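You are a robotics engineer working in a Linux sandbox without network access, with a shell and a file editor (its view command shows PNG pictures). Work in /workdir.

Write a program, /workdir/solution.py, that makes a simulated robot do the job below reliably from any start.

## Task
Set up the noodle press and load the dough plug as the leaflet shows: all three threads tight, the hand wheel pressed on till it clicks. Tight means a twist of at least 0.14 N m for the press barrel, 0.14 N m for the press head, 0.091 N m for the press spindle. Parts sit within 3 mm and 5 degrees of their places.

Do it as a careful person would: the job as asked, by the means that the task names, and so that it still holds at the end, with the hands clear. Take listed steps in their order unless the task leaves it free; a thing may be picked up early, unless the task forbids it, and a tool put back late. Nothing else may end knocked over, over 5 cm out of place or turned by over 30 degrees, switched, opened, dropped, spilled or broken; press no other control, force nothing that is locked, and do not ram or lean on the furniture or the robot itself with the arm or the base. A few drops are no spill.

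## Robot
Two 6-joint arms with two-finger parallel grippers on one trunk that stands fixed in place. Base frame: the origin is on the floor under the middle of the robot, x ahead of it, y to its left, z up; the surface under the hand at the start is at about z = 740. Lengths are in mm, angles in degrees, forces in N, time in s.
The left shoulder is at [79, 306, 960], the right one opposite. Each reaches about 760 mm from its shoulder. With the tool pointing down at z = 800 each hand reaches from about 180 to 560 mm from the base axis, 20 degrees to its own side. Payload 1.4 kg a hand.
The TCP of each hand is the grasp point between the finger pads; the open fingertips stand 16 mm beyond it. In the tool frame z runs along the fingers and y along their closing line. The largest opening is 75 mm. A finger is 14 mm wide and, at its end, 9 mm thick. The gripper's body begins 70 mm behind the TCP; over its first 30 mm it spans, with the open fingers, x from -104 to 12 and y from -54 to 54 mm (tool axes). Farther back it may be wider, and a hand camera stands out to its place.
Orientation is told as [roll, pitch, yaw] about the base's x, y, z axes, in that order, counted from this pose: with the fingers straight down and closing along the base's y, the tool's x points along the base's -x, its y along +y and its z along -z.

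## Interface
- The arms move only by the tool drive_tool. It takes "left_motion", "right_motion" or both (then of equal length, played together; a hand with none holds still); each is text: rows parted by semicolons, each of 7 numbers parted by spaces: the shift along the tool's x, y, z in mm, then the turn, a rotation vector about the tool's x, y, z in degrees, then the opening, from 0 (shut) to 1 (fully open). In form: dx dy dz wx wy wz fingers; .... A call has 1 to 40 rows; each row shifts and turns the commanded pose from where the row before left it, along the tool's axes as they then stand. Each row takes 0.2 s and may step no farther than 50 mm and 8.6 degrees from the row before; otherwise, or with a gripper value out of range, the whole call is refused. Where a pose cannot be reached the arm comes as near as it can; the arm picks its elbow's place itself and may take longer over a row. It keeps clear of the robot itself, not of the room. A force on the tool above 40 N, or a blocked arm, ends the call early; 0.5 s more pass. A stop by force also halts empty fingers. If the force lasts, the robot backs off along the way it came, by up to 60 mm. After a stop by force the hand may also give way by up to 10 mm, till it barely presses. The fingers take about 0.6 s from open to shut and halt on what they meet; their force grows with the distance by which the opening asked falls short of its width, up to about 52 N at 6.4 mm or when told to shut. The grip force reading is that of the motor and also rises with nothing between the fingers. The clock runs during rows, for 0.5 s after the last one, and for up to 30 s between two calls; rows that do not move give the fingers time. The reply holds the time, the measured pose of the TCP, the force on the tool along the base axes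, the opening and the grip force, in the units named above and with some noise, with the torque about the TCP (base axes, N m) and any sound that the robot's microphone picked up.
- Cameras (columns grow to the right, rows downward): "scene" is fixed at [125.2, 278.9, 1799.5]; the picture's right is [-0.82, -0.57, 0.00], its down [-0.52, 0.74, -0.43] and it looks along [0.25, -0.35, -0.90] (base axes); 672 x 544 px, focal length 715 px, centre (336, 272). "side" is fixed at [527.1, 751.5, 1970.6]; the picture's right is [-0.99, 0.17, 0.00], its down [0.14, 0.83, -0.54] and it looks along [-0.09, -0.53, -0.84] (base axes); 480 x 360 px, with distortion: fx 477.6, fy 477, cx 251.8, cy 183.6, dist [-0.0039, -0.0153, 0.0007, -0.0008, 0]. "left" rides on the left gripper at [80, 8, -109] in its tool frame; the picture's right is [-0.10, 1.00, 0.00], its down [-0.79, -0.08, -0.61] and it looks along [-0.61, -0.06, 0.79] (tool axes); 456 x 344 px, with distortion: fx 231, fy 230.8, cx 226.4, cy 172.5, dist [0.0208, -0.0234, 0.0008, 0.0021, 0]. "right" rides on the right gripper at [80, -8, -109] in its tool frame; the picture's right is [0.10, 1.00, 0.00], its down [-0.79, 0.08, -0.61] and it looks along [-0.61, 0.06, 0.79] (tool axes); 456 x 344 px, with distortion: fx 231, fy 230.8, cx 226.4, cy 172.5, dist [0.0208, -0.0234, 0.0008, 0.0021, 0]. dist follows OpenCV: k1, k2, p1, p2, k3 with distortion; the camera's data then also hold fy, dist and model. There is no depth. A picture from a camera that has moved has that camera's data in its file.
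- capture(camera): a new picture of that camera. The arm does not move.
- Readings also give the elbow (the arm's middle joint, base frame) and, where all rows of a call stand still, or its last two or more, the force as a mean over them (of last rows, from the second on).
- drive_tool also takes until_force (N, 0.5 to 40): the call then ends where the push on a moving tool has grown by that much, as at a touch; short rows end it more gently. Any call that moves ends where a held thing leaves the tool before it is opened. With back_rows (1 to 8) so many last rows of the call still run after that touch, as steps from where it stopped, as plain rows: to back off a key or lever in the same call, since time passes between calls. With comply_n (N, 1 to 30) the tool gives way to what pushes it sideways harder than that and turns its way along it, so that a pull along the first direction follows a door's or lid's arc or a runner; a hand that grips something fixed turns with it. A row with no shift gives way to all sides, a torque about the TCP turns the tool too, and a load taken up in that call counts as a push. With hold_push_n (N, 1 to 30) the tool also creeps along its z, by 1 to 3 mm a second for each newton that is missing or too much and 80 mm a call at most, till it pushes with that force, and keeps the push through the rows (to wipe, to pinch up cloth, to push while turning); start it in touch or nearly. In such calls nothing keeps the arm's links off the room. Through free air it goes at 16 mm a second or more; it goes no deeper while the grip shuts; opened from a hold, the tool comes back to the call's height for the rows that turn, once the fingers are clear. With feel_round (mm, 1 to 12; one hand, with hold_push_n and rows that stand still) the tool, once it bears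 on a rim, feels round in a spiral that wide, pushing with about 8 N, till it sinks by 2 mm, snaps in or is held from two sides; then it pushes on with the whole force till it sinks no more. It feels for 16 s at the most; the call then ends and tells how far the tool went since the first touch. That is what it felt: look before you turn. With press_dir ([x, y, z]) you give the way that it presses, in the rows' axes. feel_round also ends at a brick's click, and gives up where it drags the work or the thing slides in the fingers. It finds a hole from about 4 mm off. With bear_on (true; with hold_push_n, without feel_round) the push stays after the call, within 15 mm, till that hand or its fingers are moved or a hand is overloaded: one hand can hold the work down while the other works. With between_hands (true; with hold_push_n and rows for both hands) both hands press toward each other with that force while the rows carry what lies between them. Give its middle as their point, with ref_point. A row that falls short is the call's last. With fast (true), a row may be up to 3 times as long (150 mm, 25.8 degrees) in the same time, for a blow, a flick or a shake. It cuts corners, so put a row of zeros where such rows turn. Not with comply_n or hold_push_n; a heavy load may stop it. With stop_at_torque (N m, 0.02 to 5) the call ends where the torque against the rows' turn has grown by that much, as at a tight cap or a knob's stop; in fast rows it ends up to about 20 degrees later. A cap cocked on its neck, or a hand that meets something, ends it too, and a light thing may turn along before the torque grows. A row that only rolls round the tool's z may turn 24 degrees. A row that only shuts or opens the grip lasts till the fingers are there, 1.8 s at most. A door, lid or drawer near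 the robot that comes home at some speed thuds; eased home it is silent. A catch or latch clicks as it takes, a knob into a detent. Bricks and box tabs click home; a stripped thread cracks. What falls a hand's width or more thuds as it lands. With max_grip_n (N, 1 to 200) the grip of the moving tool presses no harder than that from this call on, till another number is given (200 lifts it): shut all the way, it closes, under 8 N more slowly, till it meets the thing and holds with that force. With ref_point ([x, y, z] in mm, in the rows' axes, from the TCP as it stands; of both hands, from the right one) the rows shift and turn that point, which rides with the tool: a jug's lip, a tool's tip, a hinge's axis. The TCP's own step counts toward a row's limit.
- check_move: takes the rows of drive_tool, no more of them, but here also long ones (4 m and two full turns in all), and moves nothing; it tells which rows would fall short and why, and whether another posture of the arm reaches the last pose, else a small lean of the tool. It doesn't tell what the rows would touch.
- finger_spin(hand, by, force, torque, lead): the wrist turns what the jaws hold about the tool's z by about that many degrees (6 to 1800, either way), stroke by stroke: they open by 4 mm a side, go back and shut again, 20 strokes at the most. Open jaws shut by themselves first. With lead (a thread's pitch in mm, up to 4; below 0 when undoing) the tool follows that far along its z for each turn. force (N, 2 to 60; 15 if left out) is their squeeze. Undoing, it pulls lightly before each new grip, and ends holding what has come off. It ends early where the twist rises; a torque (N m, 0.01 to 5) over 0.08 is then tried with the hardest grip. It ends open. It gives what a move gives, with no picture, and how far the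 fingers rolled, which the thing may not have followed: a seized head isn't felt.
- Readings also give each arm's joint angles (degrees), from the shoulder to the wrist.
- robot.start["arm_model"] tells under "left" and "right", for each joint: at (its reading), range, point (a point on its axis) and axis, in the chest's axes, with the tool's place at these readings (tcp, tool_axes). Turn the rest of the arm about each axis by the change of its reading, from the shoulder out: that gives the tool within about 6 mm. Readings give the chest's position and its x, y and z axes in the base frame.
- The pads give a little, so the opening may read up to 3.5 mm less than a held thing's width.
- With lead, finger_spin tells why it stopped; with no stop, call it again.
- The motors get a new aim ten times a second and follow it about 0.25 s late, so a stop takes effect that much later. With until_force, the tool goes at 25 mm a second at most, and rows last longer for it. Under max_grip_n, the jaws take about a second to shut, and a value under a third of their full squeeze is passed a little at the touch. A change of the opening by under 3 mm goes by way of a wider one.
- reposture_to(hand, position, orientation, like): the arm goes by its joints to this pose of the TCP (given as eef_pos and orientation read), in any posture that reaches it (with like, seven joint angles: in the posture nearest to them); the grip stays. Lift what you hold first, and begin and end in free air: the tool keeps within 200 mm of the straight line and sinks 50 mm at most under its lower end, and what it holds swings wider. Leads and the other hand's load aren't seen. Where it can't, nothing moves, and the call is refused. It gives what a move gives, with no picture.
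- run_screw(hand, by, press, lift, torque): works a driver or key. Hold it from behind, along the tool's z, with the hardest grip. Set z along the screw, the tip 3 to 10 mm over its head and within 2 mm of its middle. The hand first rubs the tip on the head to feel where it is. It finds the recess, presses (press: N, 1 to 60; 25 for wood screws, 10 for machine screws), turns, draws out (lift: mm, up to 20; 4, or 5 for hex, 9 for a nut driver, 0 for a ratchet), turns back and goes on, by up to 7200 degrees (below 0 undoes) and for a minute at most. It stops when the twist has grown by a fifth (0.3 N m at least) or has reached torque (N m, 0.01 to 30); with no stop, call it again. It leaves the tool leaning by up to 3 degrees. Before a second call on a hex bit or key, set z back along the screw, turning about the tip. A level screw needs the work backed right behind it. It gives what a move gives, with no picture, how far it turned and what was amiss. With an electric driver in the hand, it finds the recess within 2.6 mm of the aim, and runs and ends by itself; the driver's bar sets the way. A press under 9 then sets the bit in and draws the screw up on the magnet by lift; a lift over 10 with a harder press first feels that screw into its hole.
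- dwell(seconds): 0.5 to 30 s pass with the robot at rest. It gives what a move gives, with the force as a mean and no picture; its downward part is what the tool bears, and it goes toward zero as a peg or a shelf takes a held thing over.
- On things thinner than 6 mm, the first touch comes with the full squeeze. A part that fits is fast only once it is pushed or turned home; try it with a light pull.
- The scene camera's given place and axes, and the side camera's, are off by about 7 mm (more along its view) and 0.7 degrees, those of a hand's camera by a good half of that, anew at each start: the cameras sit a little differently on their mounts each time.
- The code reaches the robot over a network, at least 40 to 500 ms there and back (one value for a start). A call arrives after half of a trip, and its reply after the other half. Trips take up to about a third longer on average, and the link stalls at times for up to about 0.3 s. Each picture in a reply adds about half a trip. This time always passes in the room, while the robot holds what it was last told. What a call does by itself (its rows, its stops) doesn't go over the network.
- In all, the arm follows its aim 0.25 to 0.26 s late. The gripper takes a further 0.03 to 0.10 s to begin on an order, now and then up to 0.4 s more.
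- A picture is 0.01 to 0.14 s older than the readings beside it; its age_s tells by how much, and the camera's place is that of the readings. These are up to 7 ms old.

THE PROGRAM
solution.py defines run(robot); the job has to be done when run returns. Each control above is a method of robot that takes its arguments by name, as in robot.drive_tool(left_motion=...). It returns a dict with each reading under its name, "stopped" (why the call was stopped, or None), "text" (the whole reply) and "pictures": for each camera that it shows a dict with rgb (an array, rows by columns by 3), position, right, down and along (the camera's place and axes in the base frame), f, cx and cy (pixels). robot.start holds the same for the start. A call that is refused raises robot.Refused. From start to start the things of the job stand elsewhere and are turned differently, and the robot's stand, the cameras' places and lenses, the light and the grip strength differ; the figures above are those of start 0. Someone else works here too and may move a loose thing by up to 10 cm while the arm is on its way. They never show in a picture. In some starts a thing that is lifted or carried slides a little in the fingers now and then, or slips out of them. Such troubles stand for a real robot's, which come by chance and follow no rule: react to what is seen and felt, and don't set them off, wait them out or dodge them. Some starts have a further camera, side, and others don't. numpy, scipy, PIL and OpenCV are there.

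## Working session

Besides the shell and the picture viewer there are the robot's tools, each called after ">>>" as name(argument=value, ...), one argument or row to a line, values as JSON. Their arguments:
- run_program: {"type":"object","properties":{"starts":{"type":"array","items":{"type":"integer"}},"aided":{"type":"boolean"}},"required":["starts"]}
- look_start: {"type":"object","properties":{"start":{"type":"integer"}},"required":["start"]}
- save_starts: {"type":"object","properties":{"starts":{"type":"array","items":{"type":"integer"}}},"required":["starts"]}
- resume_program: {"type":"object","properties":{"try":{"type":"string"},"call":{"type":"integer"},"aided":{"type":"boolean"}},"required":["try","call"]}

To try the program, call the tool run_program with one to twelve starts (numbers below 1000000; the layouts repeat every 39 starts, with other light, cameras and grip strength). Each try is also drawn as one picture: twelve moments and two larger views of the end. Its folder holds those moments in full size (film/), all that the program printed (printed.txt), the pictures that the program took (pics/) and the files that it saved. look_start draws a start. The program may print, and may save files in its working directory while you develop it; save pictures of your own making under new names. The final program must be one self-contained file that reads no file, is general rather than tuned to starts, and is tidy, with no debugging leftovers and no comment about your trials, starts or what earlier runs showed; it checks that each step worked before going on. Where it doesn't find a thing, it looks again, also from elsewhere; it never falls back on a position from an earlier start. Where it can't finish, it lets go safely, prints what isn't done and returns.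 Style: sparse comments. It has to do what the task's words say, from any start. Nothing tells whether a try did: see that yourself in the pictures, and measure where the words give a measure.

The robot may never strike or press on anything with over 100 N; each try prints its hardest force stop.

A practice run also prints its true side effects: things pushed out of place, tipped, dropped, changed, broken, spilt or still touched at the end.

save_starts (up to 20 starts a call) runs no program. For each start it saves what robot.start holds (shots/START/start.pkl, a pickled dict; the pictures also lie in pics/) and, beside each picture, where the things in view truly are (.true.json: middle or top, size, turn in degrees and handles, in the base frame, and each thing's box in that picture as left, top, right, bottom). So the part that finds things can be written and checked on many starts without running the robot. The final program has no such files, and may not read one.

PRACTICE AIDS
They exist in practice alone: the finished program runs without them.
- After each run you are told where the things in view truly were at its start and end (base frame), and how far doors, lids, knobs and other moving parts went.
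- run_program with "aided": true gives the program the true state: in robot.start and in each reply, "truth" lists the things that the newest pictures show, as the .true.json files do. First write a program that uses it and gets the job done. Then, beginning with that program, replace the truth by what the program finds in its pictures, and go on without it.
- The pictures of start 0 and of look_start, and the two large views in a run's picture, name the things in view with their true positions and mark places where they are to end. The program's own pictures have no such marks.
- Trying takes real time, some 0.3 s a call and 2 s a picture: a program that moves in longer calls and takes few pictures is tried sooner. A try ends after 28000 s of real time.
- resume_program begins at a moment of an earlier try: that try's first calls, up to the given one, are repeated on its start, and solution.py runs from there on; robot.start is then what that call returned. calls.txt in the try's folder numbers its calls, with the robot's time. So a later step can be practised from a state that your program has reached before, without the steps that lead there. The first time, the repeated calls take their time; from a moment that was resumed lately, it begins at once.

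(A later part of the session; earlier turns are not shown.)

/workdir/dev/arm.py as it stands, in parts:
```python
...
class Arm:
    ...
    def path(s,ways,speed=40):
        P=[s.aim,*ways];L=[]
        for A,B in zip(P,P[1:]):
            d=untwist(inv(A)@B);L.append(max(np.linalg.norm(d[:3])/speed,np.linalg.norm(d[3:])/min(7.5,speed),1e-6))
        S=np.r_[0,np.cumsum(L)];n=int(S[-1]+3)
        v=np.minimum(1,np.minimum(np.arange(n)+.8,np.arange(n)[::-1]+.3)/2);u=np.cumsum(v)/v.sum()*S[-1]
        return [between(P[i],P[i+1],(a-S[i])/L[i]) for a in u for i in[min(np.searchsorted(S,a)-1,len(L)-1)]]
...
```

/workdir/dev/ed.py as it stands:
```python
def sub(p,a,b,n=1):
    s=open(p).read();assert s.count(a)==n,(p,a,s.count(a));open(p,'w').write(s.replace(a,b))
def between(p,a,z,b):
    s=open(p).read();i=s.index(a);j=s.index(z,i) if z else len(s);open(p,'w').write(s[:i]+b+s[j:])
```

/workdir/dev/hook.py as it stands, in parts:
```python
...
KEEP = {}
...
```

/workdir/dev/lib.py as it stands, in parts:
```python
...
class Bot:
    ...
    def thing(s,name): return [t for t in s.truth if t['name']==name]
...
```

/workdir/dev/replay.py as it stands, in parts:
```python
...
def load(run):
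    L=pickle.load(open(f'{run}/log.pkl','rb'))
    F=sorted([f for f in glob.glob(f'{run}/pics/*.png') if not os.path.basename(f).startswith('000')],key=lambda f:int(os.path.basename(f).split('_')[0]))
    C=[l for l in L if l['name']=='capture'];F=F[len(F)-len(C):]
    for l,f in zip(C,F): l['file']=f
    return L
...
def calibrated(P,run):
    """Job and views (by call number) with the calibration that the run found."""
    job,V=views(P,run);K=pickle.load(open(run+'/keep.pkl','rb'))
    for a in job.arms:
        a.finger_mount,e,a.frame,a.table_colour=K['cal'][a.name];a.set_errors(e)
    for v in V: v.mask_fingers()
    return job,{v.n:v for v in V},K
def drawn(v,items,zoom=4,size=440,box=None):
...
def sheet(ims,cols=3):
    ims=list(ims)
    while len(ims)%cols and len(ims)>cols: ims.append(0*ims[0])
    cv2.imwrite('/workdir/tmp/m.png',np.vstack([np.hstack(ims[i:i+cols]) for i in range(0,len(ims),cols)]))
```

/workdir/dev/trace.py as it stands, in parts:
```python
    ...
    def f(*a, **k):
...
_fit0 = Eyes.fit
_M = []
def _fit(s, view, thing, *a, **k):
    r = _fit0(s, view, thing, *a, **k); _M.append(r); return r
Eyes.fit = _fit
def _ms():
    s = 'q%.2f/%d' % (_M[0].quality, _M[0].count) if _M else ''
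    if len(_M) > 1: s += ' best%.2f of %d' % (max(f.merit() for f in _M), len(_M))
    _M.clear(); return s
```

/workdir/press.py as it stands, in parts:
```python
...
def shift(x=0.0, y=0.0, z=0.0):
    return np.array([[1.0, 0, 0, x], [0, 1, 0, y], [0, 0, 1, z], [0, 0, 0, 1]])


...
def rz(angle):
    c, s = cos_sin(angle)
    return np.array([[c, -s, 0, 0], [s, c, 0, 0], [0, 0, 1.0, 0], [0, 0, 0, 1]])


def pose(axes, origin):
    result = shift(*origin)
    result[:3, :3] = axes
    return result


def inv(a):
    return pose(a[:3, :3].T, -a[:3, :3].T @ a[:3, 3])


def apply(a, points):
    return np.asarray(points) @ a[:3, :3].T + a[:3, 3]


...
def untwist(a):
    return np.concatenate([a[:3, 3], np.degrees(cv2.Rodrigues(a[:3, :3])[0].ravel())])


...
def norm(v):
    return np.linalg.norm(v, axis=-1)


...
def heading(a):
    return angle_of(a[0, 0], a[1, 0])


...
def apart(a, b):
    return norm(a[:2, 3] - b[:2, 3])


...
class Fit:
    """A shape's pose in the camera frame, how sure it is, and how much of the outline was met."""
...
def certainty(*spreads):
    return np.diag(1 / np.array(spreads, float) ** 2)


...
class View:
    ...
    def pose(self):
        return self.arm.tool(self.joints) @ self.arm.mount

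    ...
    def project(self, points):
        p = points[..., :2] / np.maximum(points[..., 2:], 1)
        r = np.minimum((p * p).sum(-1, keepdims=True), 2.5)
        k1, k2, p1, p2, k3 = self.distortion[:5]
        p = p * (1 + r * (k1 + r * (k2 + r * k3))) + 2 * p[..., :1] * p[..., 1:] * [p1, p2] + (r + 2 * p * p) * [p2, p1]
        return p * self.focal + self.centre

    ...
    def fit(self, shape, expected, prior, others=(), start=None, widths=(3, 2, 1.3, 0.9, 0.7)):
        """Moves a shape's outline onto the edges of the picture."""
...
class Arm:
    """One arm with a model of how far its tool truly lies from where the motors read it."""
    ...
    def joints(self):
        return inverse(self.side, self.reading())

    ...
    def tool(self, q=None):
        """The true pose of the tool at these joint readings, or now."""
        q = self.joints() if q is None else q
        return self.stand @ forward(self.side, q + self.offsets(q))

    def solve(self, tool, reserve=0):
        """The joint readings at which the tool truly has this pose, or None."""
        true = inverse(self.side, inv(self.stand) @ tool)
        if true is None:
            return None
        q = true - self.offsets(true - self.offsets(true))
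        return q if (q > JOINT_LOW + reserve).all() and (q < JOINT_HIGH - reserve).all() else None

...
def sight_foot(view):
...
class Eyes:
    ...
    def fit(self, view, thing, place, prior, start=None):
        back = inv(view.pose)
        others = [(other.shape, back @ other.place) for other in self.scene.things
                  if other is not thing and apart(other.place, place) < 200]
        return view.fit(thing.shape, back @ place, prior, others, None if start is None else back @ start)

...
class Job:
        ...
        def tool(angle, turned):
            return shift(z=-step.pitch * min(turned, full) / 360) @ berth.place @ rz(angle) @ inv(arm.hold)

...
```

>>> run_program(
  starts=[3,0],
  aided=true,
)

```text
start 3: the program ran to its end; ended at 562 s after 283 calls; force stops 0; side effects: np barrel is still touched; picture: runs/027_start3/film.png
truly, at the start (base frame, mm): press foot middle [300.0, -40.0, 756.0], turned 88.0 degrees; noodle dish middle [294.0, 192.0, 754.0], turned 100.0 degrees; press leg middle [470.0, 243.0, 790.0], turned -99.0 degrees; press leg middle [462.0, 194.0, 790.0], turned -99.0 degrees; press leg middle [454.0, 145.0, 790.0], turned -99.0 degrees; press cradle middle [295.0, 343.0, 748.0], turned 20.0 degrees; noodle die middle [448.0, 25.0, 749.0], turned 106.0 degrees; dough plug middle [381.0, -448.0, 760.0], turned -166.0 degrees; piston middle [356.0, -297.0, 755.0], turned -99.0 degrees; press barrel middle [473.0, -350.0, 778.0], turned -48.0 degrees; press head middle [452.0, -129.0, 757.0], turned 126.0 degrees; press spindle middle [351.0, 97.0, 767.0], turned 127.0 degrees; hand wheel middle [324.0, -179.0, 753.0], turned 81.0 degrees; pin rack middle [458.0, 169.0, 753.0], turned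 -99.0 degrees; dough saucer middle [264.0, -430.0, 747.0], turned -90.0 degrees; leaflet middle [616.0, -20.0, 873.0], turned -90.0 degrees
truly, at the end (base frame, mm): press foot middle [300.0, -40.0, 756.0], turned 88.0 degrees; noodle dish middle [301.0, -39.0, 768.0], turned 55.0 degrees; press leg middle [234.0, -38.0, 799.0], turned -143.0 degrees; press leg middle [335.0, 16.0, 798.0], turned -132.0 degrees; press leg middle [331.0, -98.0, 799.0], turned -152.0 degrees; press cradle middle [309.0, -26.0, 837.0], turned -32.0 degrees; noodle die middle [301.0, -40.0, 846.0], turned 114.0 degrees; dough plug middle [381.0, -448.0, 760.0], turned -166.0 degrees; piston middle [356.0, -297.0, 755.0], turned -99.0 degrees; press barrel middle [237.0, 15.0, 902.0], turned -91.0 degrees; press head middle [452.0, -129.0, 757.0], turned 126.0 degrees; press spindle middle [351.0, 97.0, 767.0], turned 127.0 degrees; hand wheel middle [324.0, -179.0, 753.0], turned 81.0 degrees; chilli paste pot middle [244.0, 505.0, 753.0], turned -90.0 degrees; pot cap middle [334.0, 505.0, 745.0], turned -90.0 degrees; pin rack middle [458.0, 169.0, 753.0], turned -99.0 degrees
Traceback (most recent call last):
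  File "solution.py", line 1416, in run
    try: _run(L)
         ~~~~^^^
  File "solution.py", line 1396, in run
    Job(robot).assemble()
    ~~~~~~~~~~~~~~~~~~~^^
  File "solution.py", line 1390, in assemble
    self.fit_part(step, self.one(step.kind))
    ~~~~~~~~~~~~~^^^^^^^^^^^^^^^^^^^^^^^^^^^
  File "solution.py", line 1447, in f
    try: r = old(*a, **k)
             ~~~^^^^^^^^^
  File "solution.py", line 1378, in fit_part
    self.put(arm, step, berth_of, self.one(step.guide))
    ~~~~~~~~^^^^^^^^^^^^^^^^^^^^^^^^^^^^^^^^^^^^^^^^^^^
  File "solution.py", line 1342, in put
    yaw, span = self.line_up(arm, step, berth_of, guide)
                ~~~~~~~~~~~~^^^^^^^^^^^^^^^^^^^^^^^^^^^^
  File "solution.py", line 1447, in f
    try: r = old(*a, **k)
             ~~~^^^^^^^^^
  File "solution.py", line 1249, in line_up
    raise Trouble(f"the {step.kind} could not be lined up")
<run_path>.Trouble: the barrel could not be lined up

cpu 67 calls 284

start 0: the program ran to its end; ended at 382 s after 195 calls; force stops 0; side effects: np cradle is still touched; picture: runs/027_start0/film.png
truly, at the start (base frame, mm): press foot middle [457.0, -86.0, 756.0], turned -77.0 degrees; noodle dish middle [419.0, 141.0, 754.0], turned -158.0 degrees; press leg middle [581.0, 226.0, 790.0], turned -102.0 degrees; press leg middle [571.0, 177.0, 790.0], turned -102.0 degrees; press leg middle [561.0, 128.0, 790.0], turned -102.0 degrees; press cradle middle [447.0, 354.0, 748.0], turned 168.0 degrees; noodle die middle [323.0, -229.0, 749.0], turned -102.0 degrees; dough plug middle [307.0, -378.0, 760.0], turned 117.0 degrees; piston middle [310.0, -304.0, 755.0], turned 23.0 degrees; press barrel middle [395.0, -324.0, 778.0], turned 10.0 degrees;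 press head middle [428.0, -244.0, 757.0], turned 6.0 degrees; press spindle middle [313.0, 32.0, 767.0], turned 55.0 degrees; hand wheel middle [553.0, -372.0, 753.0], turned -79.0 degrees; chilli paste pot middle [344.0, 505.0, 753.0], turned -90.0 degrees; dough saucer middle [364.0, -430.0, 747.0], turned -90.0 degrees; pot cap middle [434.0, 505.0, 745.0], turned -90.0 degrees
truly, at the end (base frame, mm): press foot middle [457.0, -86.0, 756.0], turned -77.0 degrees; noodle dish middle [457.0, -85.0, 768.0], turned 134.0 degrees; press leg middle [411.0, -38.0, 798.0], turned -127.0 degrees; press leg middle [437.0, -149.0, 798.0], turned -143.0 degrees; press leg middle [521.0, -71.0, 798.0], turned -133.0 degrees; press cradle middle [442.0, 354.0, 784.0], turned 168.0 degrees; noodle die middle [323.0, -229.0, 749.0], turned -102.0 degrees; dough plug middle [307.0, -378.0, 760.0], turned 117.0 degrees; piston middle [310.0, -304.0, 755.0], turned 23.0 degrees; press barrel middle [395.0, -324.0, 778.0], turned 10.0 degrees; press head middle [428.0, -244.0, 757.0], turned 6.0 degrees; press spindle middle [313.0, 32.0, 767.0], turned 55.0 degrees; hand wheel middle [553.0, -372.0, 753.0], turned -79.0 degrees; pot cap middle [434.0, 505.0, 745.0], turned -90.0 degrees; chilli paste pot middle [344.0, 505.0, 753.0], turned -90.0 degrees; thumb nut middle [539.0, 510.0, 748.0], turned -90.0 degrees
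Traceback (most recent call last):
  File "solution.py", line 1416, in run
    try: _run(L)
         ~~~~^^^
  File "solution.py", line 1396, in run
    Job(robot).assemble()
    ~~~~~~~~~~~~~~~~~~~^^
  File "solution.py", line 1390, in assemble
    self.fit_part(step, self.one(step.kind))
    ~~~~~~~~~~~~~^^^^^^^^^^^^^^^^^^^^^^^^^^^
  File "solution.py", line 1447, in f
    try: r = old(*a, **k)
             ~~~^^^^^^^^^
  File "solution.py", line 1378, in fit_part
    self.put(arm, step, berth_of, self.one(step.guide))
    ~~~~~~~~^^^^^^^^^^^^^^^^^^^^^^^^^^^^^^^^^^^^^^^^^^^
  File "solution.py", line 1342, in put
    yaw, span = self.line_up(arm, step, berth_of, guide)
                ~~~~~~~~~~~~^^^^^^^^^^^^^^^^^^^^^^^^^^^^
  File "solution.py", line 1447, in f
    try: r = old(*a, **k)
             ~~~^^^^^^^^^
  File "solution.py", line 1237, in line_up
    raise Trouble(f"the {step.kind} cannot be brought to its place")
<run_path>.Trouble: the cradle cannot be brought to its place

cpu 49 calls 196
```

```bash
cd /workdir; grep -A100 "= die" runs/027_start3/trace.txt | cut -c1-170 | head -42; echo; head -18 runs/027_start0/trace.txt | cut -c1-150 | grep -v "^      "; tail -14 runs/027_start0/trace.txt | cut -c1-170; grep -h "sink\|check\|feel" runs/027*/trace.txt | cut -c1-130
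```

```text
 210  406.4 fit_part ======== die cpu55
 212  410.9   track die True q0.86/90 [438.5 22.7 738.6] y0 l0.2 true[448 25 740] t0 err[-9.5 -2.3 -1.4]
 212  410.9   track foot True q0.76/207 [289.6 -43.9 738.1] y58 l0.3 true[300 -40 740] t0 err[-10.4 -3.9 -1.9]
 217  419.1   track die True q0.87/90 [438.1 21.7 738.3] y0 l0.4 true[448 25 740] t0 err[-9.9 -3.3 -1.7]
 219  422.6 grab left tilt0 q[38 71 43 67 90 -22] left[-0.5 0.4 -1.5 0.2 0.2 -0.1]
 221  425.4   shut 40.9 F[1 -1 1] Mz-0.01 w40.9 z758.9
 223  428.0   load None q0.90/56 d [0.3 -1.0 0.1 -0.5 -0.2 -0.0] [436.7 22.1 771.4] y-0 l0.4 true[447 25 772] t1 err[-10.3 -2.9 -0.6]
 223  428.0   grab True F[0 -0 -2] Mz-0.03 w40.9 z791.5
 228  437.2   load None q0.90/56 d [0.1 0.1 -0.0 0.1 -0.1 0.0] [290.7 -41.6 853.6] y7 l0.2 true[301 -39 854] t1 err[-10.3 -2.6 -0.4]
 228  437.2   track cradle True q0.79/391 [290.5 -42.9 829.1] y58 l0.1 true[301 -40 829] t0 err[-10.7 -2.9 0.1]
 228  437.2   line_up (np.int64(310), None) q[54 47 62 73 90 2] bias[0.1 -1.3 0.7 0.2 0.2 0.1]
 231  444.6   sink True off[0.1 0.1 0.8] F[0 1 -2] Mz0.00 w40.9 z860.9 true[300 -39 841] t0 err[-9.4 -3.9 -0.6]
 235  448.8   check q0.88/69 [0.0 -0.4 -0.7 -0.1 0.2 0.0] true[301 -40 837] t0 err[-10.5 -2.9 0.1]
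 235  448.8 fit_part ======== barrel cpu58
 238  457.0   track barrel True q0.82/284 [463.5 -356.8 739.8] y0 l0.6 true[473 -350 740] t0 err[-9.5 -6.8 -0.2]
 241  461.4   track barrel True q0.80/283 [463.0 -357.1 740.3] y0 l0.4 true[473 -350 740] t0 err[-10.0 -7.1 0.3]
 242  463.8 grab right tilt0 q[-7 49 77 53 88 -3] left[0.5 -0.9 1.8 -0.2 0.2 -0.0]
 244  466.1   shut 49.1 F[2 -0 1] Mz0.02 w49.1 z799.2
 246  469.1   load None q0.78/218 best0.78 of 16 d [1.0 -0.0 -0.2 -0.1 -0.1 -0.0] [461.7 -355.8 785.8] y0 l0.8 true[472 -349 784] t1 err[-10.3 -6.8 1.8]
 246  469.1   grab True F[1 0 -5] Mz0.03 w49.1 z844.8
 251  479.9   load None q0.77/216 best0.77 of 16 d [0.1 0.0 1.0 0.2 -0.3 0.0] [292.0 -41.7 866.9] y58 l0.7 true[300 -38 866] t1 err[-8.0 -3.7 0.9]
 251  479.9   track cradle False q0.69/260 [290.5 -42.9 829.1] y58 l0.1 true[300 -40 829] t0 err[-9.7 -2.9 0.1]
 251  479.9   track foot True q0.81/175 [291.2 -43.7 739.6] y58 l0.4 true[300 -40 740] t0 err[-8.8 -3.7 -0.4]
 251  479.9   track cradle False q0.69/260 [290.5 -42.9 829.1] y58 l0.1 true[300 -40 829] t0 err[-9.7 -2.9 0.1]
 253  485.2   track cradle False q0.00/0 [290.5 -42.9 829.1] y58 l0.1 true[300 -40 829] t0 err[-9.7 -2.9 0.1]
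 253  485.2   track foot True q0.83/168 [291.2 -41.7 740.6] y59 l0.8 true[300 -40 740] t0 err[-8.8 -1.7 0.6]
 253  485.2   track cradle False q0.00/0 [290.5 -42.9 829.1] y58 l0.1 true[300 -40 829] t0 err[-9.7 -2.9 0.1]
 255  491.4   track cradle True q0.85/83 [290.4 -42.3 829.8] y58 l0.3 true[300 -40 829] t0 err[-9.9 -2.3 0.8]
 261  503.9   load None q0.77/216 best0.77 of 16 d [-0.0 0.0 0.1 -0.0 -0.1 -0.0] [291.0 -41.2 866.0] y58 l0.4 true[299 -37 865] t0 err[-8.0 -4.2 1.0]
 261  503.9   track cradle False q0.69/264 [290.4 -42.3 829.8] y58 l0.3 true[300 -40 829] t0 err[-9.9 -2.3 0.8]
 261  503.9   track foot True q0.81/176 [290.9 -44.7 739.8] y58 l0.4 true[300 -40 740] t0 err[-9.1 -4.7 -0.2]
 261  503.9   track cradle False q0.69/264 [290.4 -42.3 829.8] y58 l0.3 true[300 -40 829] t0 err[-9.9 -2.3 0.8]
 263  509.5   track cradle False q0.00/0 [290.4 -42.3 829.8] y58 l0.3 true[300 -40 829] t0 err[-9.9 -2.3 0.8]
 263  509.5   track foot True q0.84/175 [291.1 -41.8 740.5] y58 l0.9 true[300 -40 740] t0 err[-8.9 -1.8 0.5]
 263  509.5   track cradle False q0.00/0 [290.4 -42.3 829.8] y58 l0.3 true[300 -40 829] t0 err[-9.9 -2.3 0.8]
 265  515.6   track cradle True q0.86/85 [290.4 -42.3 829.8] y58 l0.5 true[300 -40 829] t0 err[-9.9 -2.4 0.8]
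 270  526.8   load None q0.76/216 best0.77 of 16 d [-0.1 -0.0 -0.1 -0.0 0.1 0.0] [290.8 -41.7 864.3] y58 l0.2 true[300 -37 864] t0 err[-9.2 -4.7 0.3]
 270  526.8   track cradle False q0.69/249 [290.4 -42.3 829.8] y58 l0.5 true[300 -40 829] t0 err[-9.9 -2.4 0.8]
 270  526.8   track foot True q0.80/176 [290.6 -44.2 739.7] y58 l0.3 true[300 -40 740] t0 err[-9.4 -4.2 -0.3]
 270  526.8   track cradle False q0.69/249 [290.4 -42.3 829.8] y58 l0.5 true[300 -40 829] t0 err[-9.9 -2.4 0.8]
 272  532.4   track cradle False q0.00/0 [290.4 -42.3 829.8] y58 l0.5 true[300 -40 829] t0 err[-9.9 -2.4 0.8]
 272  532.4   track foot True q0.82/178 [291.0 -42.1 740.5] y59 l1.1 true[300 -40 740] t0 err[-9.0 -2.1 0.5]

  35   59.4   calibrate right n12 [4 141 5 22 3 2 28 10 7 2 4 5] [-0.0 0.4 0.3 -1.6 0.6 -0.8 0.4 -0.3 0.4 -0.1 -0.1 2.9 0.1 -0.9 -0.0 0.5 0.1 -0.8 -0.
  70  121.7   calibrate left n13 [10 5 12 19 5 3 6 6 16 4 3 8 231] [0.0 1.5 -0.2 3.1 1.3 1.7 -0.1 -0.4 0.2 -0.0 -0.4 4.4 -0.2 -1.5 -0.0 -0.3 -0.2 -1.6
  70  121.7   prepare cpu43 leaflet [644.5 -60.1 740.0] y1 l0.0
 171  336.2   load None q0.89/80 d [0.1 0.5 -0.1 0.4 -0.1 -0.0] [417.0 -38.2 783.4] y52 l0.5 true[413 -39 783] t1 err[4.0 0.8 0.4]
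 171  336.2   track foot True q0.79/304 [461.1 -86.6 740.3] y13 l0.5 true[457 -86 740] t0 err[4.1 -0.6 0.3]
 171  336.2   line_up (np.int64(40), None) q[45 41 77 39 90 6] bias[0.0 -0.8 -0.4 0.2 0.1 0.1]
 179  356.1   sink True off[-0.6 0.9 0.2] F[-2 1 -0] Mz-0.01 w10.9 z822.9 true[412 -38 755] t1 err[3.7 0.8 -0.5]
 183  360.9   check q0.87/101 [0.2 0.7 -0.9 -0.1 -0.2 -0.0] true[411 -38 754] t0 err[5.4 -0.0 0.3]
 183  360.9 fit_part ======== cradle cpu49
 185  366.9   track cradle True q0.80/447 [456.1 373.9 739.6] y18 l0.7 true[450 370 740] t0 err[5.6 3.8 -0.4]
 189  373.2   track cradle True q0.78/443 [456.2 373.9 739.3] y18 l0.8 true[450 370 740] t0 err[5.8 3.8 -0.7]
 191  377.0 grab left tilt20 q[-13 33 113 15 77 -39] left[0.6 -0.1 0.1 0.1 0.0 0.1]
 193  379.3   shut 48.0 F[1 0 1] Mz0.05 w48.0 z764.3
 195  382.0   load None q0.70/385 best0.70 of 16 d [-0.2 0.1 -0.8 -1.2 -0.7 -0.4] [451.5 373.3 774.2] y18 l1.3 true[445 370 774] t1 err[6.1 3.2 0.2]
 195  382.0   grab True F[0 0 -3] Mz0.04 w48.0 z800.3
 195  382.0 line_up TROUBLE the cradle cannot be brought to its place
 195  382.0 fit_part TROUBLE the cradle cannot be brought to its place
  93  192.9   sink True off[-0.9 0.1 -0.5] F[-2 3 -1] Mz0.03 w3.6 z784.2 true[456 -86 754] t0 err[4.7 0.4 0.5]
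  97  197.3   check q0.87/166 [-0.0 0.2 -0.7 0.2 -1.0 0.0] true[457 -85 754] t0 err[4.5 -0.6 1.0]
 123  246.6   sink True off[-0.6 -0.4 -0.4] F[5 -4 2] Mz0.00 w10.5 z820.7 true[521 -71 754] t1 err[5.3 -0.8 -0.3]
 127  251.4   check q0.50/101 [-4.2 0.2 -1.2 -0.3 2.5 -0.0] true[521 -71 754] t0 err[6.1 -0.6 0.1]
 150  300.2   sink True off[-0.8 0.1 -0.9] F[2 -3 1] Mz0.00 w10.8 z819.9 true[437 -149 754] t0 err[3.7 -0.3 -0.5]
 154  305.0   check q0.79/100 [-0.7 0.4 -1.2 -0.6 -0.1 0.0] true[437 -149 754] t0 err[4.4 -0.4 0.4]
 179  356.1   sink True off[-0.6 0.9 0.2] F[-2 1 -0] Mz-0.01 w10.9 z822.9 true[412 -38 755] t1 err[3.7 0.8 -0.5]
 183  360.9   check q0.87/101 [0.2 0.7 -0.9 -0.1 -0.2 -0.0] true[411 -38 754] t0 err[5.4 -0.0 0.3]
  89  186.6   sink True off[-0.0 -0.4 -1.6] F[1 -2 1] Mz-0.02 w1.9 z788.9 true[302 -39 752] t5 err[-11.8 -4.1 1.0]
  93  190.8   check q0.85/163 [0.4 -0.0 -0.6 -0.6 0.0 -0.0] true[301 -39 754] t0 err[-10.8 -3.6 0.5]
 115  233.5   feel_round r1.7 f2.5 F[2 -2 -1] Mz0.00 w10.7 z822.5 true[331 -98 756] t0 err[-9.8 -3.1 -0.3] 
 116  236.3   sink True off[-0.2 -0.7 0.2] F[0 0 0] Mz0.00 w10.7 z820.9 true[331 -98 754] t0 err[-10.1 -3.2 0.0]
 120  240.9   check q0.81/103 [0.1 -0.8 -1.4 0.2 -0.1 0.0] true[331 -98 754] t0 err[-9.8 -2.5 -0.2]
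 142  283.4   sink True off[0.3 -0.6 -0.4] F[1 -1 1] Mz0.02 w11.3 z816.6 true[335 16 754] t0 err[-9.0 -3.7 -0.6]
 146  288.0   check q0.86/103 [0.5 0.9 1.3 -0.1 -0.2 -0.0] true[335 16 754] t0 err[-9.3 -2.9 -0.2]
 177  348.2   feel_round r1.7 f2.5 F[-0 0 -1] Mz-0.01 w10.9 z825.4 true[234 -37 760] t0 err[-9.3 -3.6 -0.3] 
 178  351.0   sink True off[0.4 -0.0 0.7] F[-1 0 -0] Mz-0.01 w10.9 z821.2 true[234 -37 755] t1 err[-9.2 -4.0 0.5]
 182  355.6   check q0.86/104 [0.6 0.8 1.8 -0.1 0.2 0.0] true[234 -38 754] t0 err[-9.7 -2.6 0.7]
 206  401.8   sink True off[0.6 -0.8 -0.1] F[1 -2 2] Mz-0.01 w48.3 z854.1 true[301 -40 829] t0 err[-9.8 -3.2 -0.6]
 210  406.4   check q0.81/511 [-0.4 -0.5 -0.1 0.1 0.3 0.2] true[301 -40 829] t0 err[-10.3 -2.4 -0.5]
 231  444.6   sink True off[0.1 0.1 0.8] F[0 1 -2] Mz0.00 w40.9 z860.9 true[300 -39 841] t0 err[-9.4 -3.9 -0.6]
 235  448.8   check q0.88/69 [0.0 -0.4 -0.7 -0.1 0.2 0.0] true[301 -40 837] t0 err[-10.5 -2.9 0.1]
```

```bash
cd /workdir; python - <<'EOF'
import sys;sys.path[:0]=['dev']
from ed import *
sub('dev/trace.py',"r = _fit0(s, view, thing, *a, **k); _M.append(r); return r","""r = _fit0(s, view, thing, *a, **k); _M.append(r)
    KEEP.setdefault('fits', []).append((view.n, thing.kind, inv(view.pose) @ a[0], r.pose, r.quality, r.count, [(o.kind, inv(view.pose) @ o.place) for o in s.scene.things if o is not thing and apart(o.place, a[0]) < 200], a[1]))
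    return r
_look0 = Arm.look
def _look(a):
    v = _look0(a); v.n = len(KEEP['robot'].log) - 1; return v
Arm.look = _look""")
EOF
cat > tmp/t.py <<'EOF'
import sys;sys.path[:0]=['/workdir','/workdir/dev']
import press as P,numpy as np,replay
np.set_printoptions(suppress=True,precision=2,linewidth=200)
S=P.SHAPES;ims=[]
job,V,K=replay.calibrated(P,'runs/027_start0')
v=V[127];W=P.shift(525.5,-71.5,754);f=v.fit(S['leg'],P.inv(v.pose)@W,P.SEATED);print(f.quality,(v.pose@f.pose)[:3,3]);ims.append(replay.drawn(v,[(S['leg'],P.inv(v.pose)@W),(S['leg'],f.pose)]))
v=V[195];W=P.shift(451.5,373.3,774.2)@P.rz(18);f=v.fit(S['cradle'],P.inv(v.pose)@W,P.SEATED);print(f.quality);ims.append(replay.drawn(v,[(S['cradle'],f.pose)]))
job,V,K=replay.calibrated(P,'runs/027_start3')
v=V[251];W=P.shift(290.5,-42.9,829.1)@P.rz(58);f=v.fit(S['cradle'],P.inv(v.pose)@W,P.SEATED);print(f.quality);ims.append(replay.drawn(v,[(S['cradle'],f.pose)]))
replay.sheet(ims)
EOF
python tmp/t.py
```

```text
0.50396235650408 [523.58 -74.66 753.27]
0.6949174798351253
0.48496166229546045
```

View /workdir/tmp/m.png

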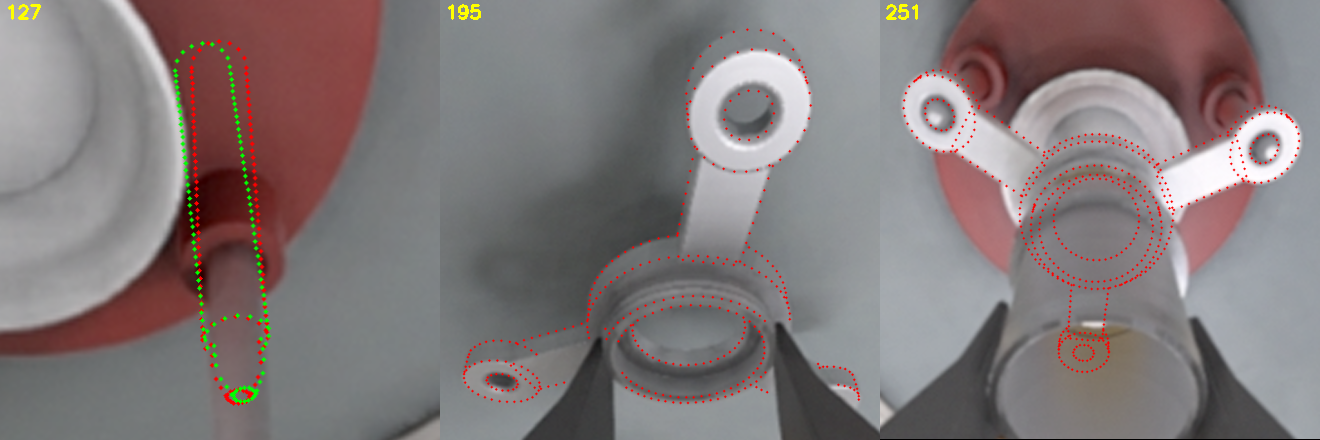

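```bash
cd /workdir; cat > tmp/t.py <<'EOF'
import sys;sys.path[:0]=['/workdir','/workdir/dev']
import press as P,numpy as np,replay
np.set_printoptions(suppress=True,precision=2,linewidth=200)
S=P.SHAPES;ims=[]
job,V,K=replay.calibrated(P,'runs/027_start0');L=replay.load('runs/027_start0')
for n in (127,154):
  v=V[n];W=P.shift(525.5,-71.5,754);F=P.shift(461.1,-86.6,740)@P.rz(13);ims.append(replay.drawn(v,[(S['leg'],P.inv(v.pose)@W),(S['foot'],P.inv(v.pose)@F)],box=170,size=600))
  print(v.joints,L[n]['r']['pictures']['left']['age_s'],L[n-1]['r']['left_joint angles'],L[n-1]['r']['left_eef_pos'],(v.pose@P.inv(v.arm.mount))[:3,3])
replay.sheet(ims)
for n in range(121,127): print(L[n]['r']['t'],L[n]['r']['left_eef_pos'],L[n]['r']['left_joint angles'],L[n]['k']['left_motion'].count(';')+1)
EOF
python tmp/t.py
```

```text
[39.58 68.91 21.31 59.62 89.44  0.45] 0.109 [39.6, 69.0, 0.0, 21.1, 59.8, 89.5, 0.5] [516.4, -79.7, 883.8] [523.34 -69.61 874.63]
[50.97 60.92 36.41 50.88 89.82  2.43] 0.104 [51.0, 61.0, 0.0, 36.2, 51.1, 89.9, 2.4] [429.7, -160.2, 889.2] [ 438.74 -147.7   877.56]
240.8 [515.5, -80.3, 844.8] [39.6, 64.3, 0.0, 39.4, 46.0, 89.5, 0.6] 11
243.7 [515.4, -80.3, 835.7] [39.7, 64.5, 0.0, 41.0, 44.3, 89.5, 0.5] 11
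246.6 [515.1, -79.9, 830.1] [39.6, 64.8, 0.0, 41.7, 43.4, 89.4, 0.5] 11
247.7 [515.2, -80.5, 830.3] [39.7, 65.4, 0.0, 40.5, 44.3, 89.4, 0.5] 2
248.7 [516.0, -80.3, 830.7] [39.7, 65.1, 0.0, 41.1, 43.8, 89.5, 0.5] 1
251.4 [516.4, -79.7, 883.8] [39.6, 69.0, 0.0, 21.1, 59.8, 89.5, 0.5] 10
```

View /workdir/tmp/m.png

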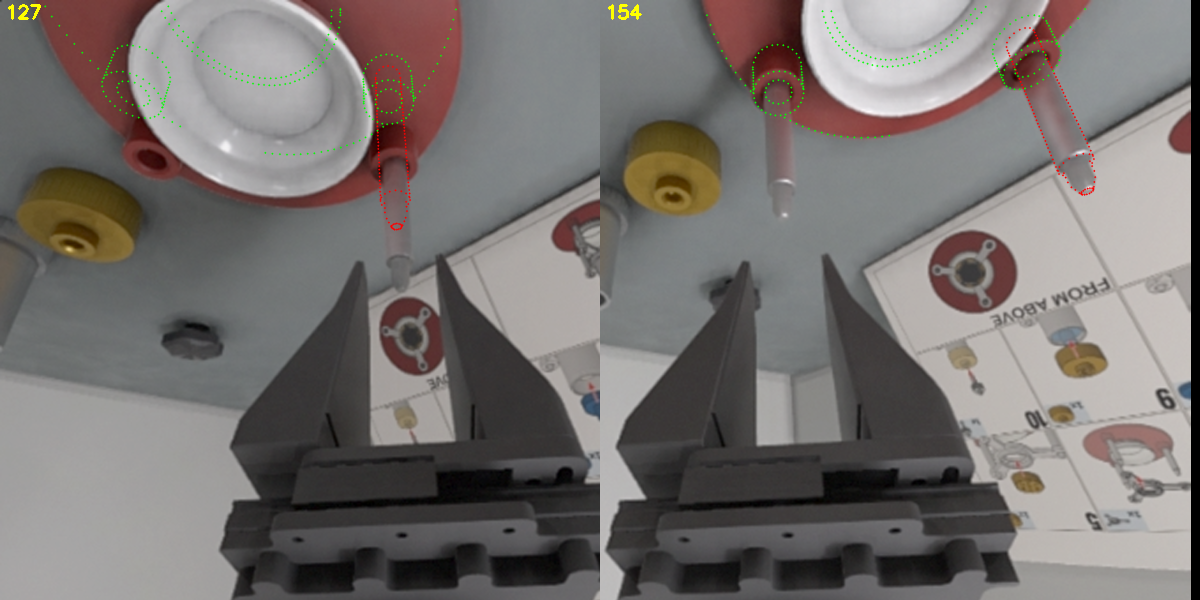

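```bash
cd /workdir; cat > tmp/t.py <<'EOF'
import sys;sys.path[:0]=['/workdir','/workdir/dev']
import press as P,numpy as np,replay
np.set_printoptions(suppress=True,precision=2,linewidth=200)
S=P.SHAPES;ims=[]
job,V,K=replay.calibrated(P,'runs/027_start0');L=replay.load('runs/027_start0')
v=V[127];F=P.shift(461.1,-86.6,740)@P.rz(13)
fits=[v.fit(S['foot'],P.inv(v.pose)@P.shift(x,0,z)@F,P.certainty(15,15,15,4,4,10),[(S['dish'],P.inv(v.pose)@P.shift(x,0,z+14)@F)],widths=(7,5,4,3,2,1.3,.9,.7)) for z in range(0,50,8) for x in (-10,0,10,20,30)]
f=max(fits,key=P.Fit.merit);T=F@P.inv(f.pose)@P.inv(v.arm.mount);print(f.quality,T[:3,3],P.untwist(P.inv(v.arm.tool(v.joints))@T),v.arm.solve(T,-30),v.joints)
print(L[126]['k'],L[126]['r']['text'][:900])
print(L[127]['file'],L[127]['r']['pictures'])
EOF
python tmp/t.py; sed -n 122,130p runs/027_start0/calls.txt; cat runs/027_start0/pics/$(ls runs/027_start0/pics | grep json | sed -n 46p) | head -c 600
```

```text
0.8341825903096965 [509.59 -59.3  857.84] [22.9  -0.4   7.25 -0.73  3.44 -0.36] [39.85 64.27 33.51 55.58 90.13  1.11] [39.58 68.91 21.31 59.62 89.44  0.45]
{'left_motion': '-1.770 0.011 -2.996 -0.001 0.000 0.000 0.360;-3.953 0.025 -6.764 -0.001 0.000 0.001 0.360;-4.385 0.028 -7.519 0.000 0.000 0.000 0.360;-4.429 0.028 -7.498 -0.002 -0.001 0.001 0.360;-4.422 0.028 -7.505 -0.001 -0.002 0.000 0.360;-4.403 0.028 -7.513 -0.001 -0.003 0.001 0.360;-2.937 0.017 -4.857 -0.000 -0.003 0.000 0.360;-0.615 0.004 -1.141 -0.000 -0.001 0.000 0.360;-0.000 0.000 0.000 0.000 0.000 0.000 0.360;-0.000 0.000 0.000 0.000 0.000 0.000 0.360'} t: 251.4
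left_eef_pos: [516.4, -79.7, 883.8]
left_orientation: [-0.7, -30.0, -39.1]
left_contact_force: [-4.4, 4.0, 0.1]
left_mean force: [-4.24, 3.86, -0.46]
left_torque: [-0.05, -0.06, 0.03]
left_grip_width: 26.9
left_grasp_force: 0.1
left_joint angles: [39.6, 69.0, 0.0, 21.1, 59.8, 89.5, 0.5]
left_elbow: [267.3, 130.5, 1055.9]
right_eef_pos: [248.2, -395.7, 1001.0]
right_orientation: [-0.1, 2.3, -28.9]
right_contact_force: [-0.5, -0.6, -0.4]
right_mean force: [-0.09, -0.21, 0.19]
right_torque: [-0.01, -0.03, -0.03]
right_grip_width: 75.0
right_grasp_force: 0.2
right_joint angles: [-27.3, -1.6, 0.0, 101.8, 82.0, 90.0, 1.6]
right_elbow: [70.8, -305.5, 1221.2]
left joints allow a turn about the tool's z of: [120.0, -120.0]
chest position: [0.1, 0.0, 960.0]
chest axes: [[1.0, 0.0, 0.0], [0.0, 1.0, 0.0], [0.0, 0.0, 1.0]]
runs/027_start0/pics/153_left.png {'left': {'position': array([426.3,   5.5, 938.3]), 'right': array([0.7 , 0.72, 0.04]), 'down': array([ 0.25, -0.29,  0.92]), 'along': array([ 0.67, -0.64, -0.38]), 'f': 231.0, 'cx': 226.4, 'cy': 172.5, 'fy': 230.8, 'dist': array([ 0.02, -0.02,  0.  ,  0.  ,  0.  ]), 'model': 'radial', 'age_s': 0.109}}
122 243.7 s drive_tool
123 246.6 s drive_tool
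124 247.7 s drive_tool
125 248.7 s drive_tool
126 251.4 s drive_tool
127 251.6 s capture
128 255.9 s drive_tool
129 256.1 s capture
130 257.9 s drive_tool
{"position": [437.8, 161.5, 920.4], "right": [0.3064, 0.9515, 0.0301], "down": [0.3389, -0.1386, 0.9306], "along": [0.8896, -0.2749, -0.3649], "f": 231.0, "cx": 226.4, "cy": 172.5, "fy": 230.8, "dist": [0.0208, -0.0234, 0.0008, 0.0021, 0], "model": "radial", "age_s": 0.112}
```

```bash
cd /workdir; cat > tmp/t.py <<'EOF'
import sys;sys.path[:0]=['/workdir','/workdir/dev']
import press as P,numpy as np,replay
np.set_printoptions(suppress=True,precision=1,linewidth=200,floatmode='fixed')
S=P.SHAPES
for run in ('runs/027_start0','runs/027_start3'):
  job,V,K=replay.calibrated(P,run);L=replay.load(run);F=K['things'][0][1]
  for n,v in V.items():
    if n>72: break
    f=P.sight_foot(v)
    if not f: continue
    g=min((f.pose@P.rz(k) for k in(0,120,240)),key=lambda T:abs(P.heading(P.inv(F)@v.pose@T)))
    T=F@P.inv(g)@P.inv(v.arm.mount);e=P.untwist(P.inv(v.pose@g)@F)
    px=v.project(P.apply(g,S['foot'].points))-v.project(P.apply(P.inv(v.pose)@F,S['foot'].points));d=P.norm(px).mean()
    prev=L[n-1];rows=prev['k'].get(v.arm.name+'_motion','').count(';')+1
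    if d>1.5: print(run[-6:],n,v.arm.name[0],v.joints,'px%.1f q%.2f/%d'%(d,f.quality,f.count),'age',L[n]['r']['pictures'][v.arm.name]['age_s'],'dq',v.arm.solve(T,-30)-v.joints,'moved',v.joints-np.array(prev['r'][v.arm.name+'_joint angles'])[[0,1,3,4,5,6]],'rows',rows,'dt%.1f'%(prev['r']['t']-max(l['r'].get('t',0) for l in L[:n-1])))
EOF
python tmp/t.py
```

```text
start0 48 l [28.2 28.4 80.3 51.1 90.1  0.0] px1.7 q0.85/504 age 0.098 dq [ 0.0  0.8 -1.5  1.1 -0.3 -0.1] moved [-0.0 -0.0  0.0 -0.1 -0.1 -0.1] rows 10 dt3.1
start0 70 l [ 70.1  51.6  50.9  74.4 125.7  85.2] px2.1 q0.80/476 age 0.108 dq [ 1.7  1.4 -0.3  0.7  3.0  2.4] moved [-0.1 -0.0  0.1 -0.1 -0.0 -0.1] rows 8 dt2.7
start3 23 r [ 30.7   6.1 121.3  41.8  68.7 -61.1] px2.2 q0.77/502 age 0.025 dq [ 4.1  0.6 -2.5  2.0  4.3  3.4] moved [ 0.0  0.3 -0.3  0.1 -0.0  0.1] rows 15 dt3.9
start3 29 r [ 48.7  -8.2 136.6  28.0  89.9   0.1] px3.1 q0.76/511 age 0.045 dq [ 0.9  3.5 -5.1  4.3  0.9  0.8] moved [-0.1  0.1 -0.1 -0.1 -0.2 -0.2] rows 10 dt2.8
start3 60 l [ 62.8  51.5  55.4  80.5  95.9 -38.2] px1.7 q0.86/486 age 0.043 dq [ 0.1  1.4 -2.6  1.6  0.0  0.0] moved [-0.0 -0.2  0.2 -0.1  0.0 -0.1] rows 10 dt2.8
start3 72 l [  7.3  28.6 113.3  48.8  70.5 -23.6] px2.3 q0.83/469 age 0.04 dq [-1.5 -0.1  2.5 -2.9 -1.8 -2.0] moved [-0.1 -0.0 -0.1  0.0  0.0 -0.0] rows 16 dt33.9
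```

```bash
cd /workdir; cat > tmp/t.py <<'EOF'
import sys;sys.path[:0]=['/workdir','/workdir/dev']
import press as P,numpy as np,replay
np.set_printoptions(suppress=True,precision=1,linewidth=200,floatmode='fixed')
S=P.SHAPES
run='runs/027_start0'
job,V,K=replay.calibrated(P,run);L=replay.load(run);F=K['things'][0][1]
print([(j['at'],j['range']) for j in L[0]['r']['arm_model']['left']['joints']] if 'joints' in L[0]['r']['arm_model']['left'] else L[0]['r']['arm_model']['left'])
for n,v in V.items():
    if n<90: continue
    b=[t for t in v.truth if t['name']=='press head' and 'box' in t]
    H=[p for k,p in K['things'] if k=='head'][0];px=v.project(P.apply(P.inv(v.pose)@H,S['head'].points))
    if b and v.joints[2]<60: print(n,v.joints,b[0]['box'],px.min(0),px.max(0))
ims=[replay.drawn(V[n],[(S[k],P.inv(V[n].pose)@p) for k,p in K['things'] if k in('foot','head','wheel','barrel')],box=170,size=440) for n in sorted(V) if 105<n<130][-3:]
replay.sheet(ims)
EOF
python tmp/t.py; sed -n '/^ 1[01][0-9]/p;/^ 12[0-9]/p' runs/027_start0/trace.txt | cut -c1-150
```

```text
{'at': [-17.28, 6.45, 0.0, 103.33, 70.36, 90.71, -17.35], 'range': [[-148.0, 173.0], [-88.0, 118.0], [0.0, 0.0], [2.0, 175.0], [-88.0, 88.0], [2.0, 178.0], [-118.0, 118.0]], 'point': [[60.0, 300.0, -40.9], [79.1, 305.9, 0.0], [79.1, 305.9, 0.0], [107.4, 314.7, 262.3], [346.9, 389.2, 235.9], [384.5, 400.9, 161.8], [346.6, 389.6, 126.6]], 'axis': [[0.0, 0.0, -1.0], [-0.2971, 0.9549, 0.0], [0.0, 0.0, 0.0], [-0.2971, 0.9549, 0.0], [-0.2971, 0.9549, 0.0], [0.9549, 0.2971, -0.0024], [0.006, -0.0112, 0.9999]], 'slides': [False, False, False, False, False, False, False], 'tcp': [301.8, 391.1, -4.1], 'tool_axes': [[-1.0, 0.0012, 0.006], [0.0013, 0.9999, 0.0112], [-0.006, 0.0112, -0.9999]]}
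 102  206.7   track leg True q0.82/98 [566.1 129.5 745.8] y79 l0.1 true[561 128 746] t0 err[5.1 1.5 -0.2]
 104  210.8 grab left tilt28 q[20 45 81 23 93 6] left[-0.7 0.4 0.4 0.1 0.0 0.0]
 106  213.6   shut 10.5 F[1 -0 1] Mz0.02 w10.5 z812.3
 108  216.7   load None q0.87/80 d [-0.0 -2.1 -0.4 -1.5 0.1 0.0] [564.8 130.3 797.0] y79 l0.2 true[559 130 797] t1 err[5.8 0.3 0.0]
 108  216.7   grab True F[-0 0 -2] Mz-0.02 w10.5 z864.4
 115  229.3   load None q0.80/80 d [-0.3 0.3 -0.0 0.4 0.3 0.1] [525.5 -70.5 782.1] y53 l0.4 true[519 -70 782] t1 err[6.5 -0.5 0.1]
 115  229.3   track foot True q0.86/156 [462.7 -86.2 740.1] y13 l0.8 true[457 -86 740] t0 err[5.7 -0.2 0.1]
 115  229.3   line_up (np.int64(40), None) q[39 64 37 49 89 1] bias[-0.1 -1.5 2.2 -1.8 -0.0 -0.0]
 123  246.6   sink True off[-0.6 -0.4 -0.4] F[5 -4 2] Mz0.00 w10.5 z820.7 true[521 -71 754] t1 err[5.3 -0.8 -0.3]
 127  251.4   check q0.50/101 [-4.2 0.2 -1.2 -0.3 2.5 -0.0] true[521 -71 754] t0 err[6.1 -0.6 0.1]
 127  251.4 fit_part ======== leg cpu46
 129  255.9   track leg True q0.85/97 [576.3 179.8 745.8] y79 l0.2 true[571 178 746] t0 err[5.3 1.8 -0.2]
 129  255.9   track rack True q0.84/162 [572.1 154.8 739.7] y78 l0.4 true[566 153 740] t0 err[6.1 1.8 -0.3]
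```

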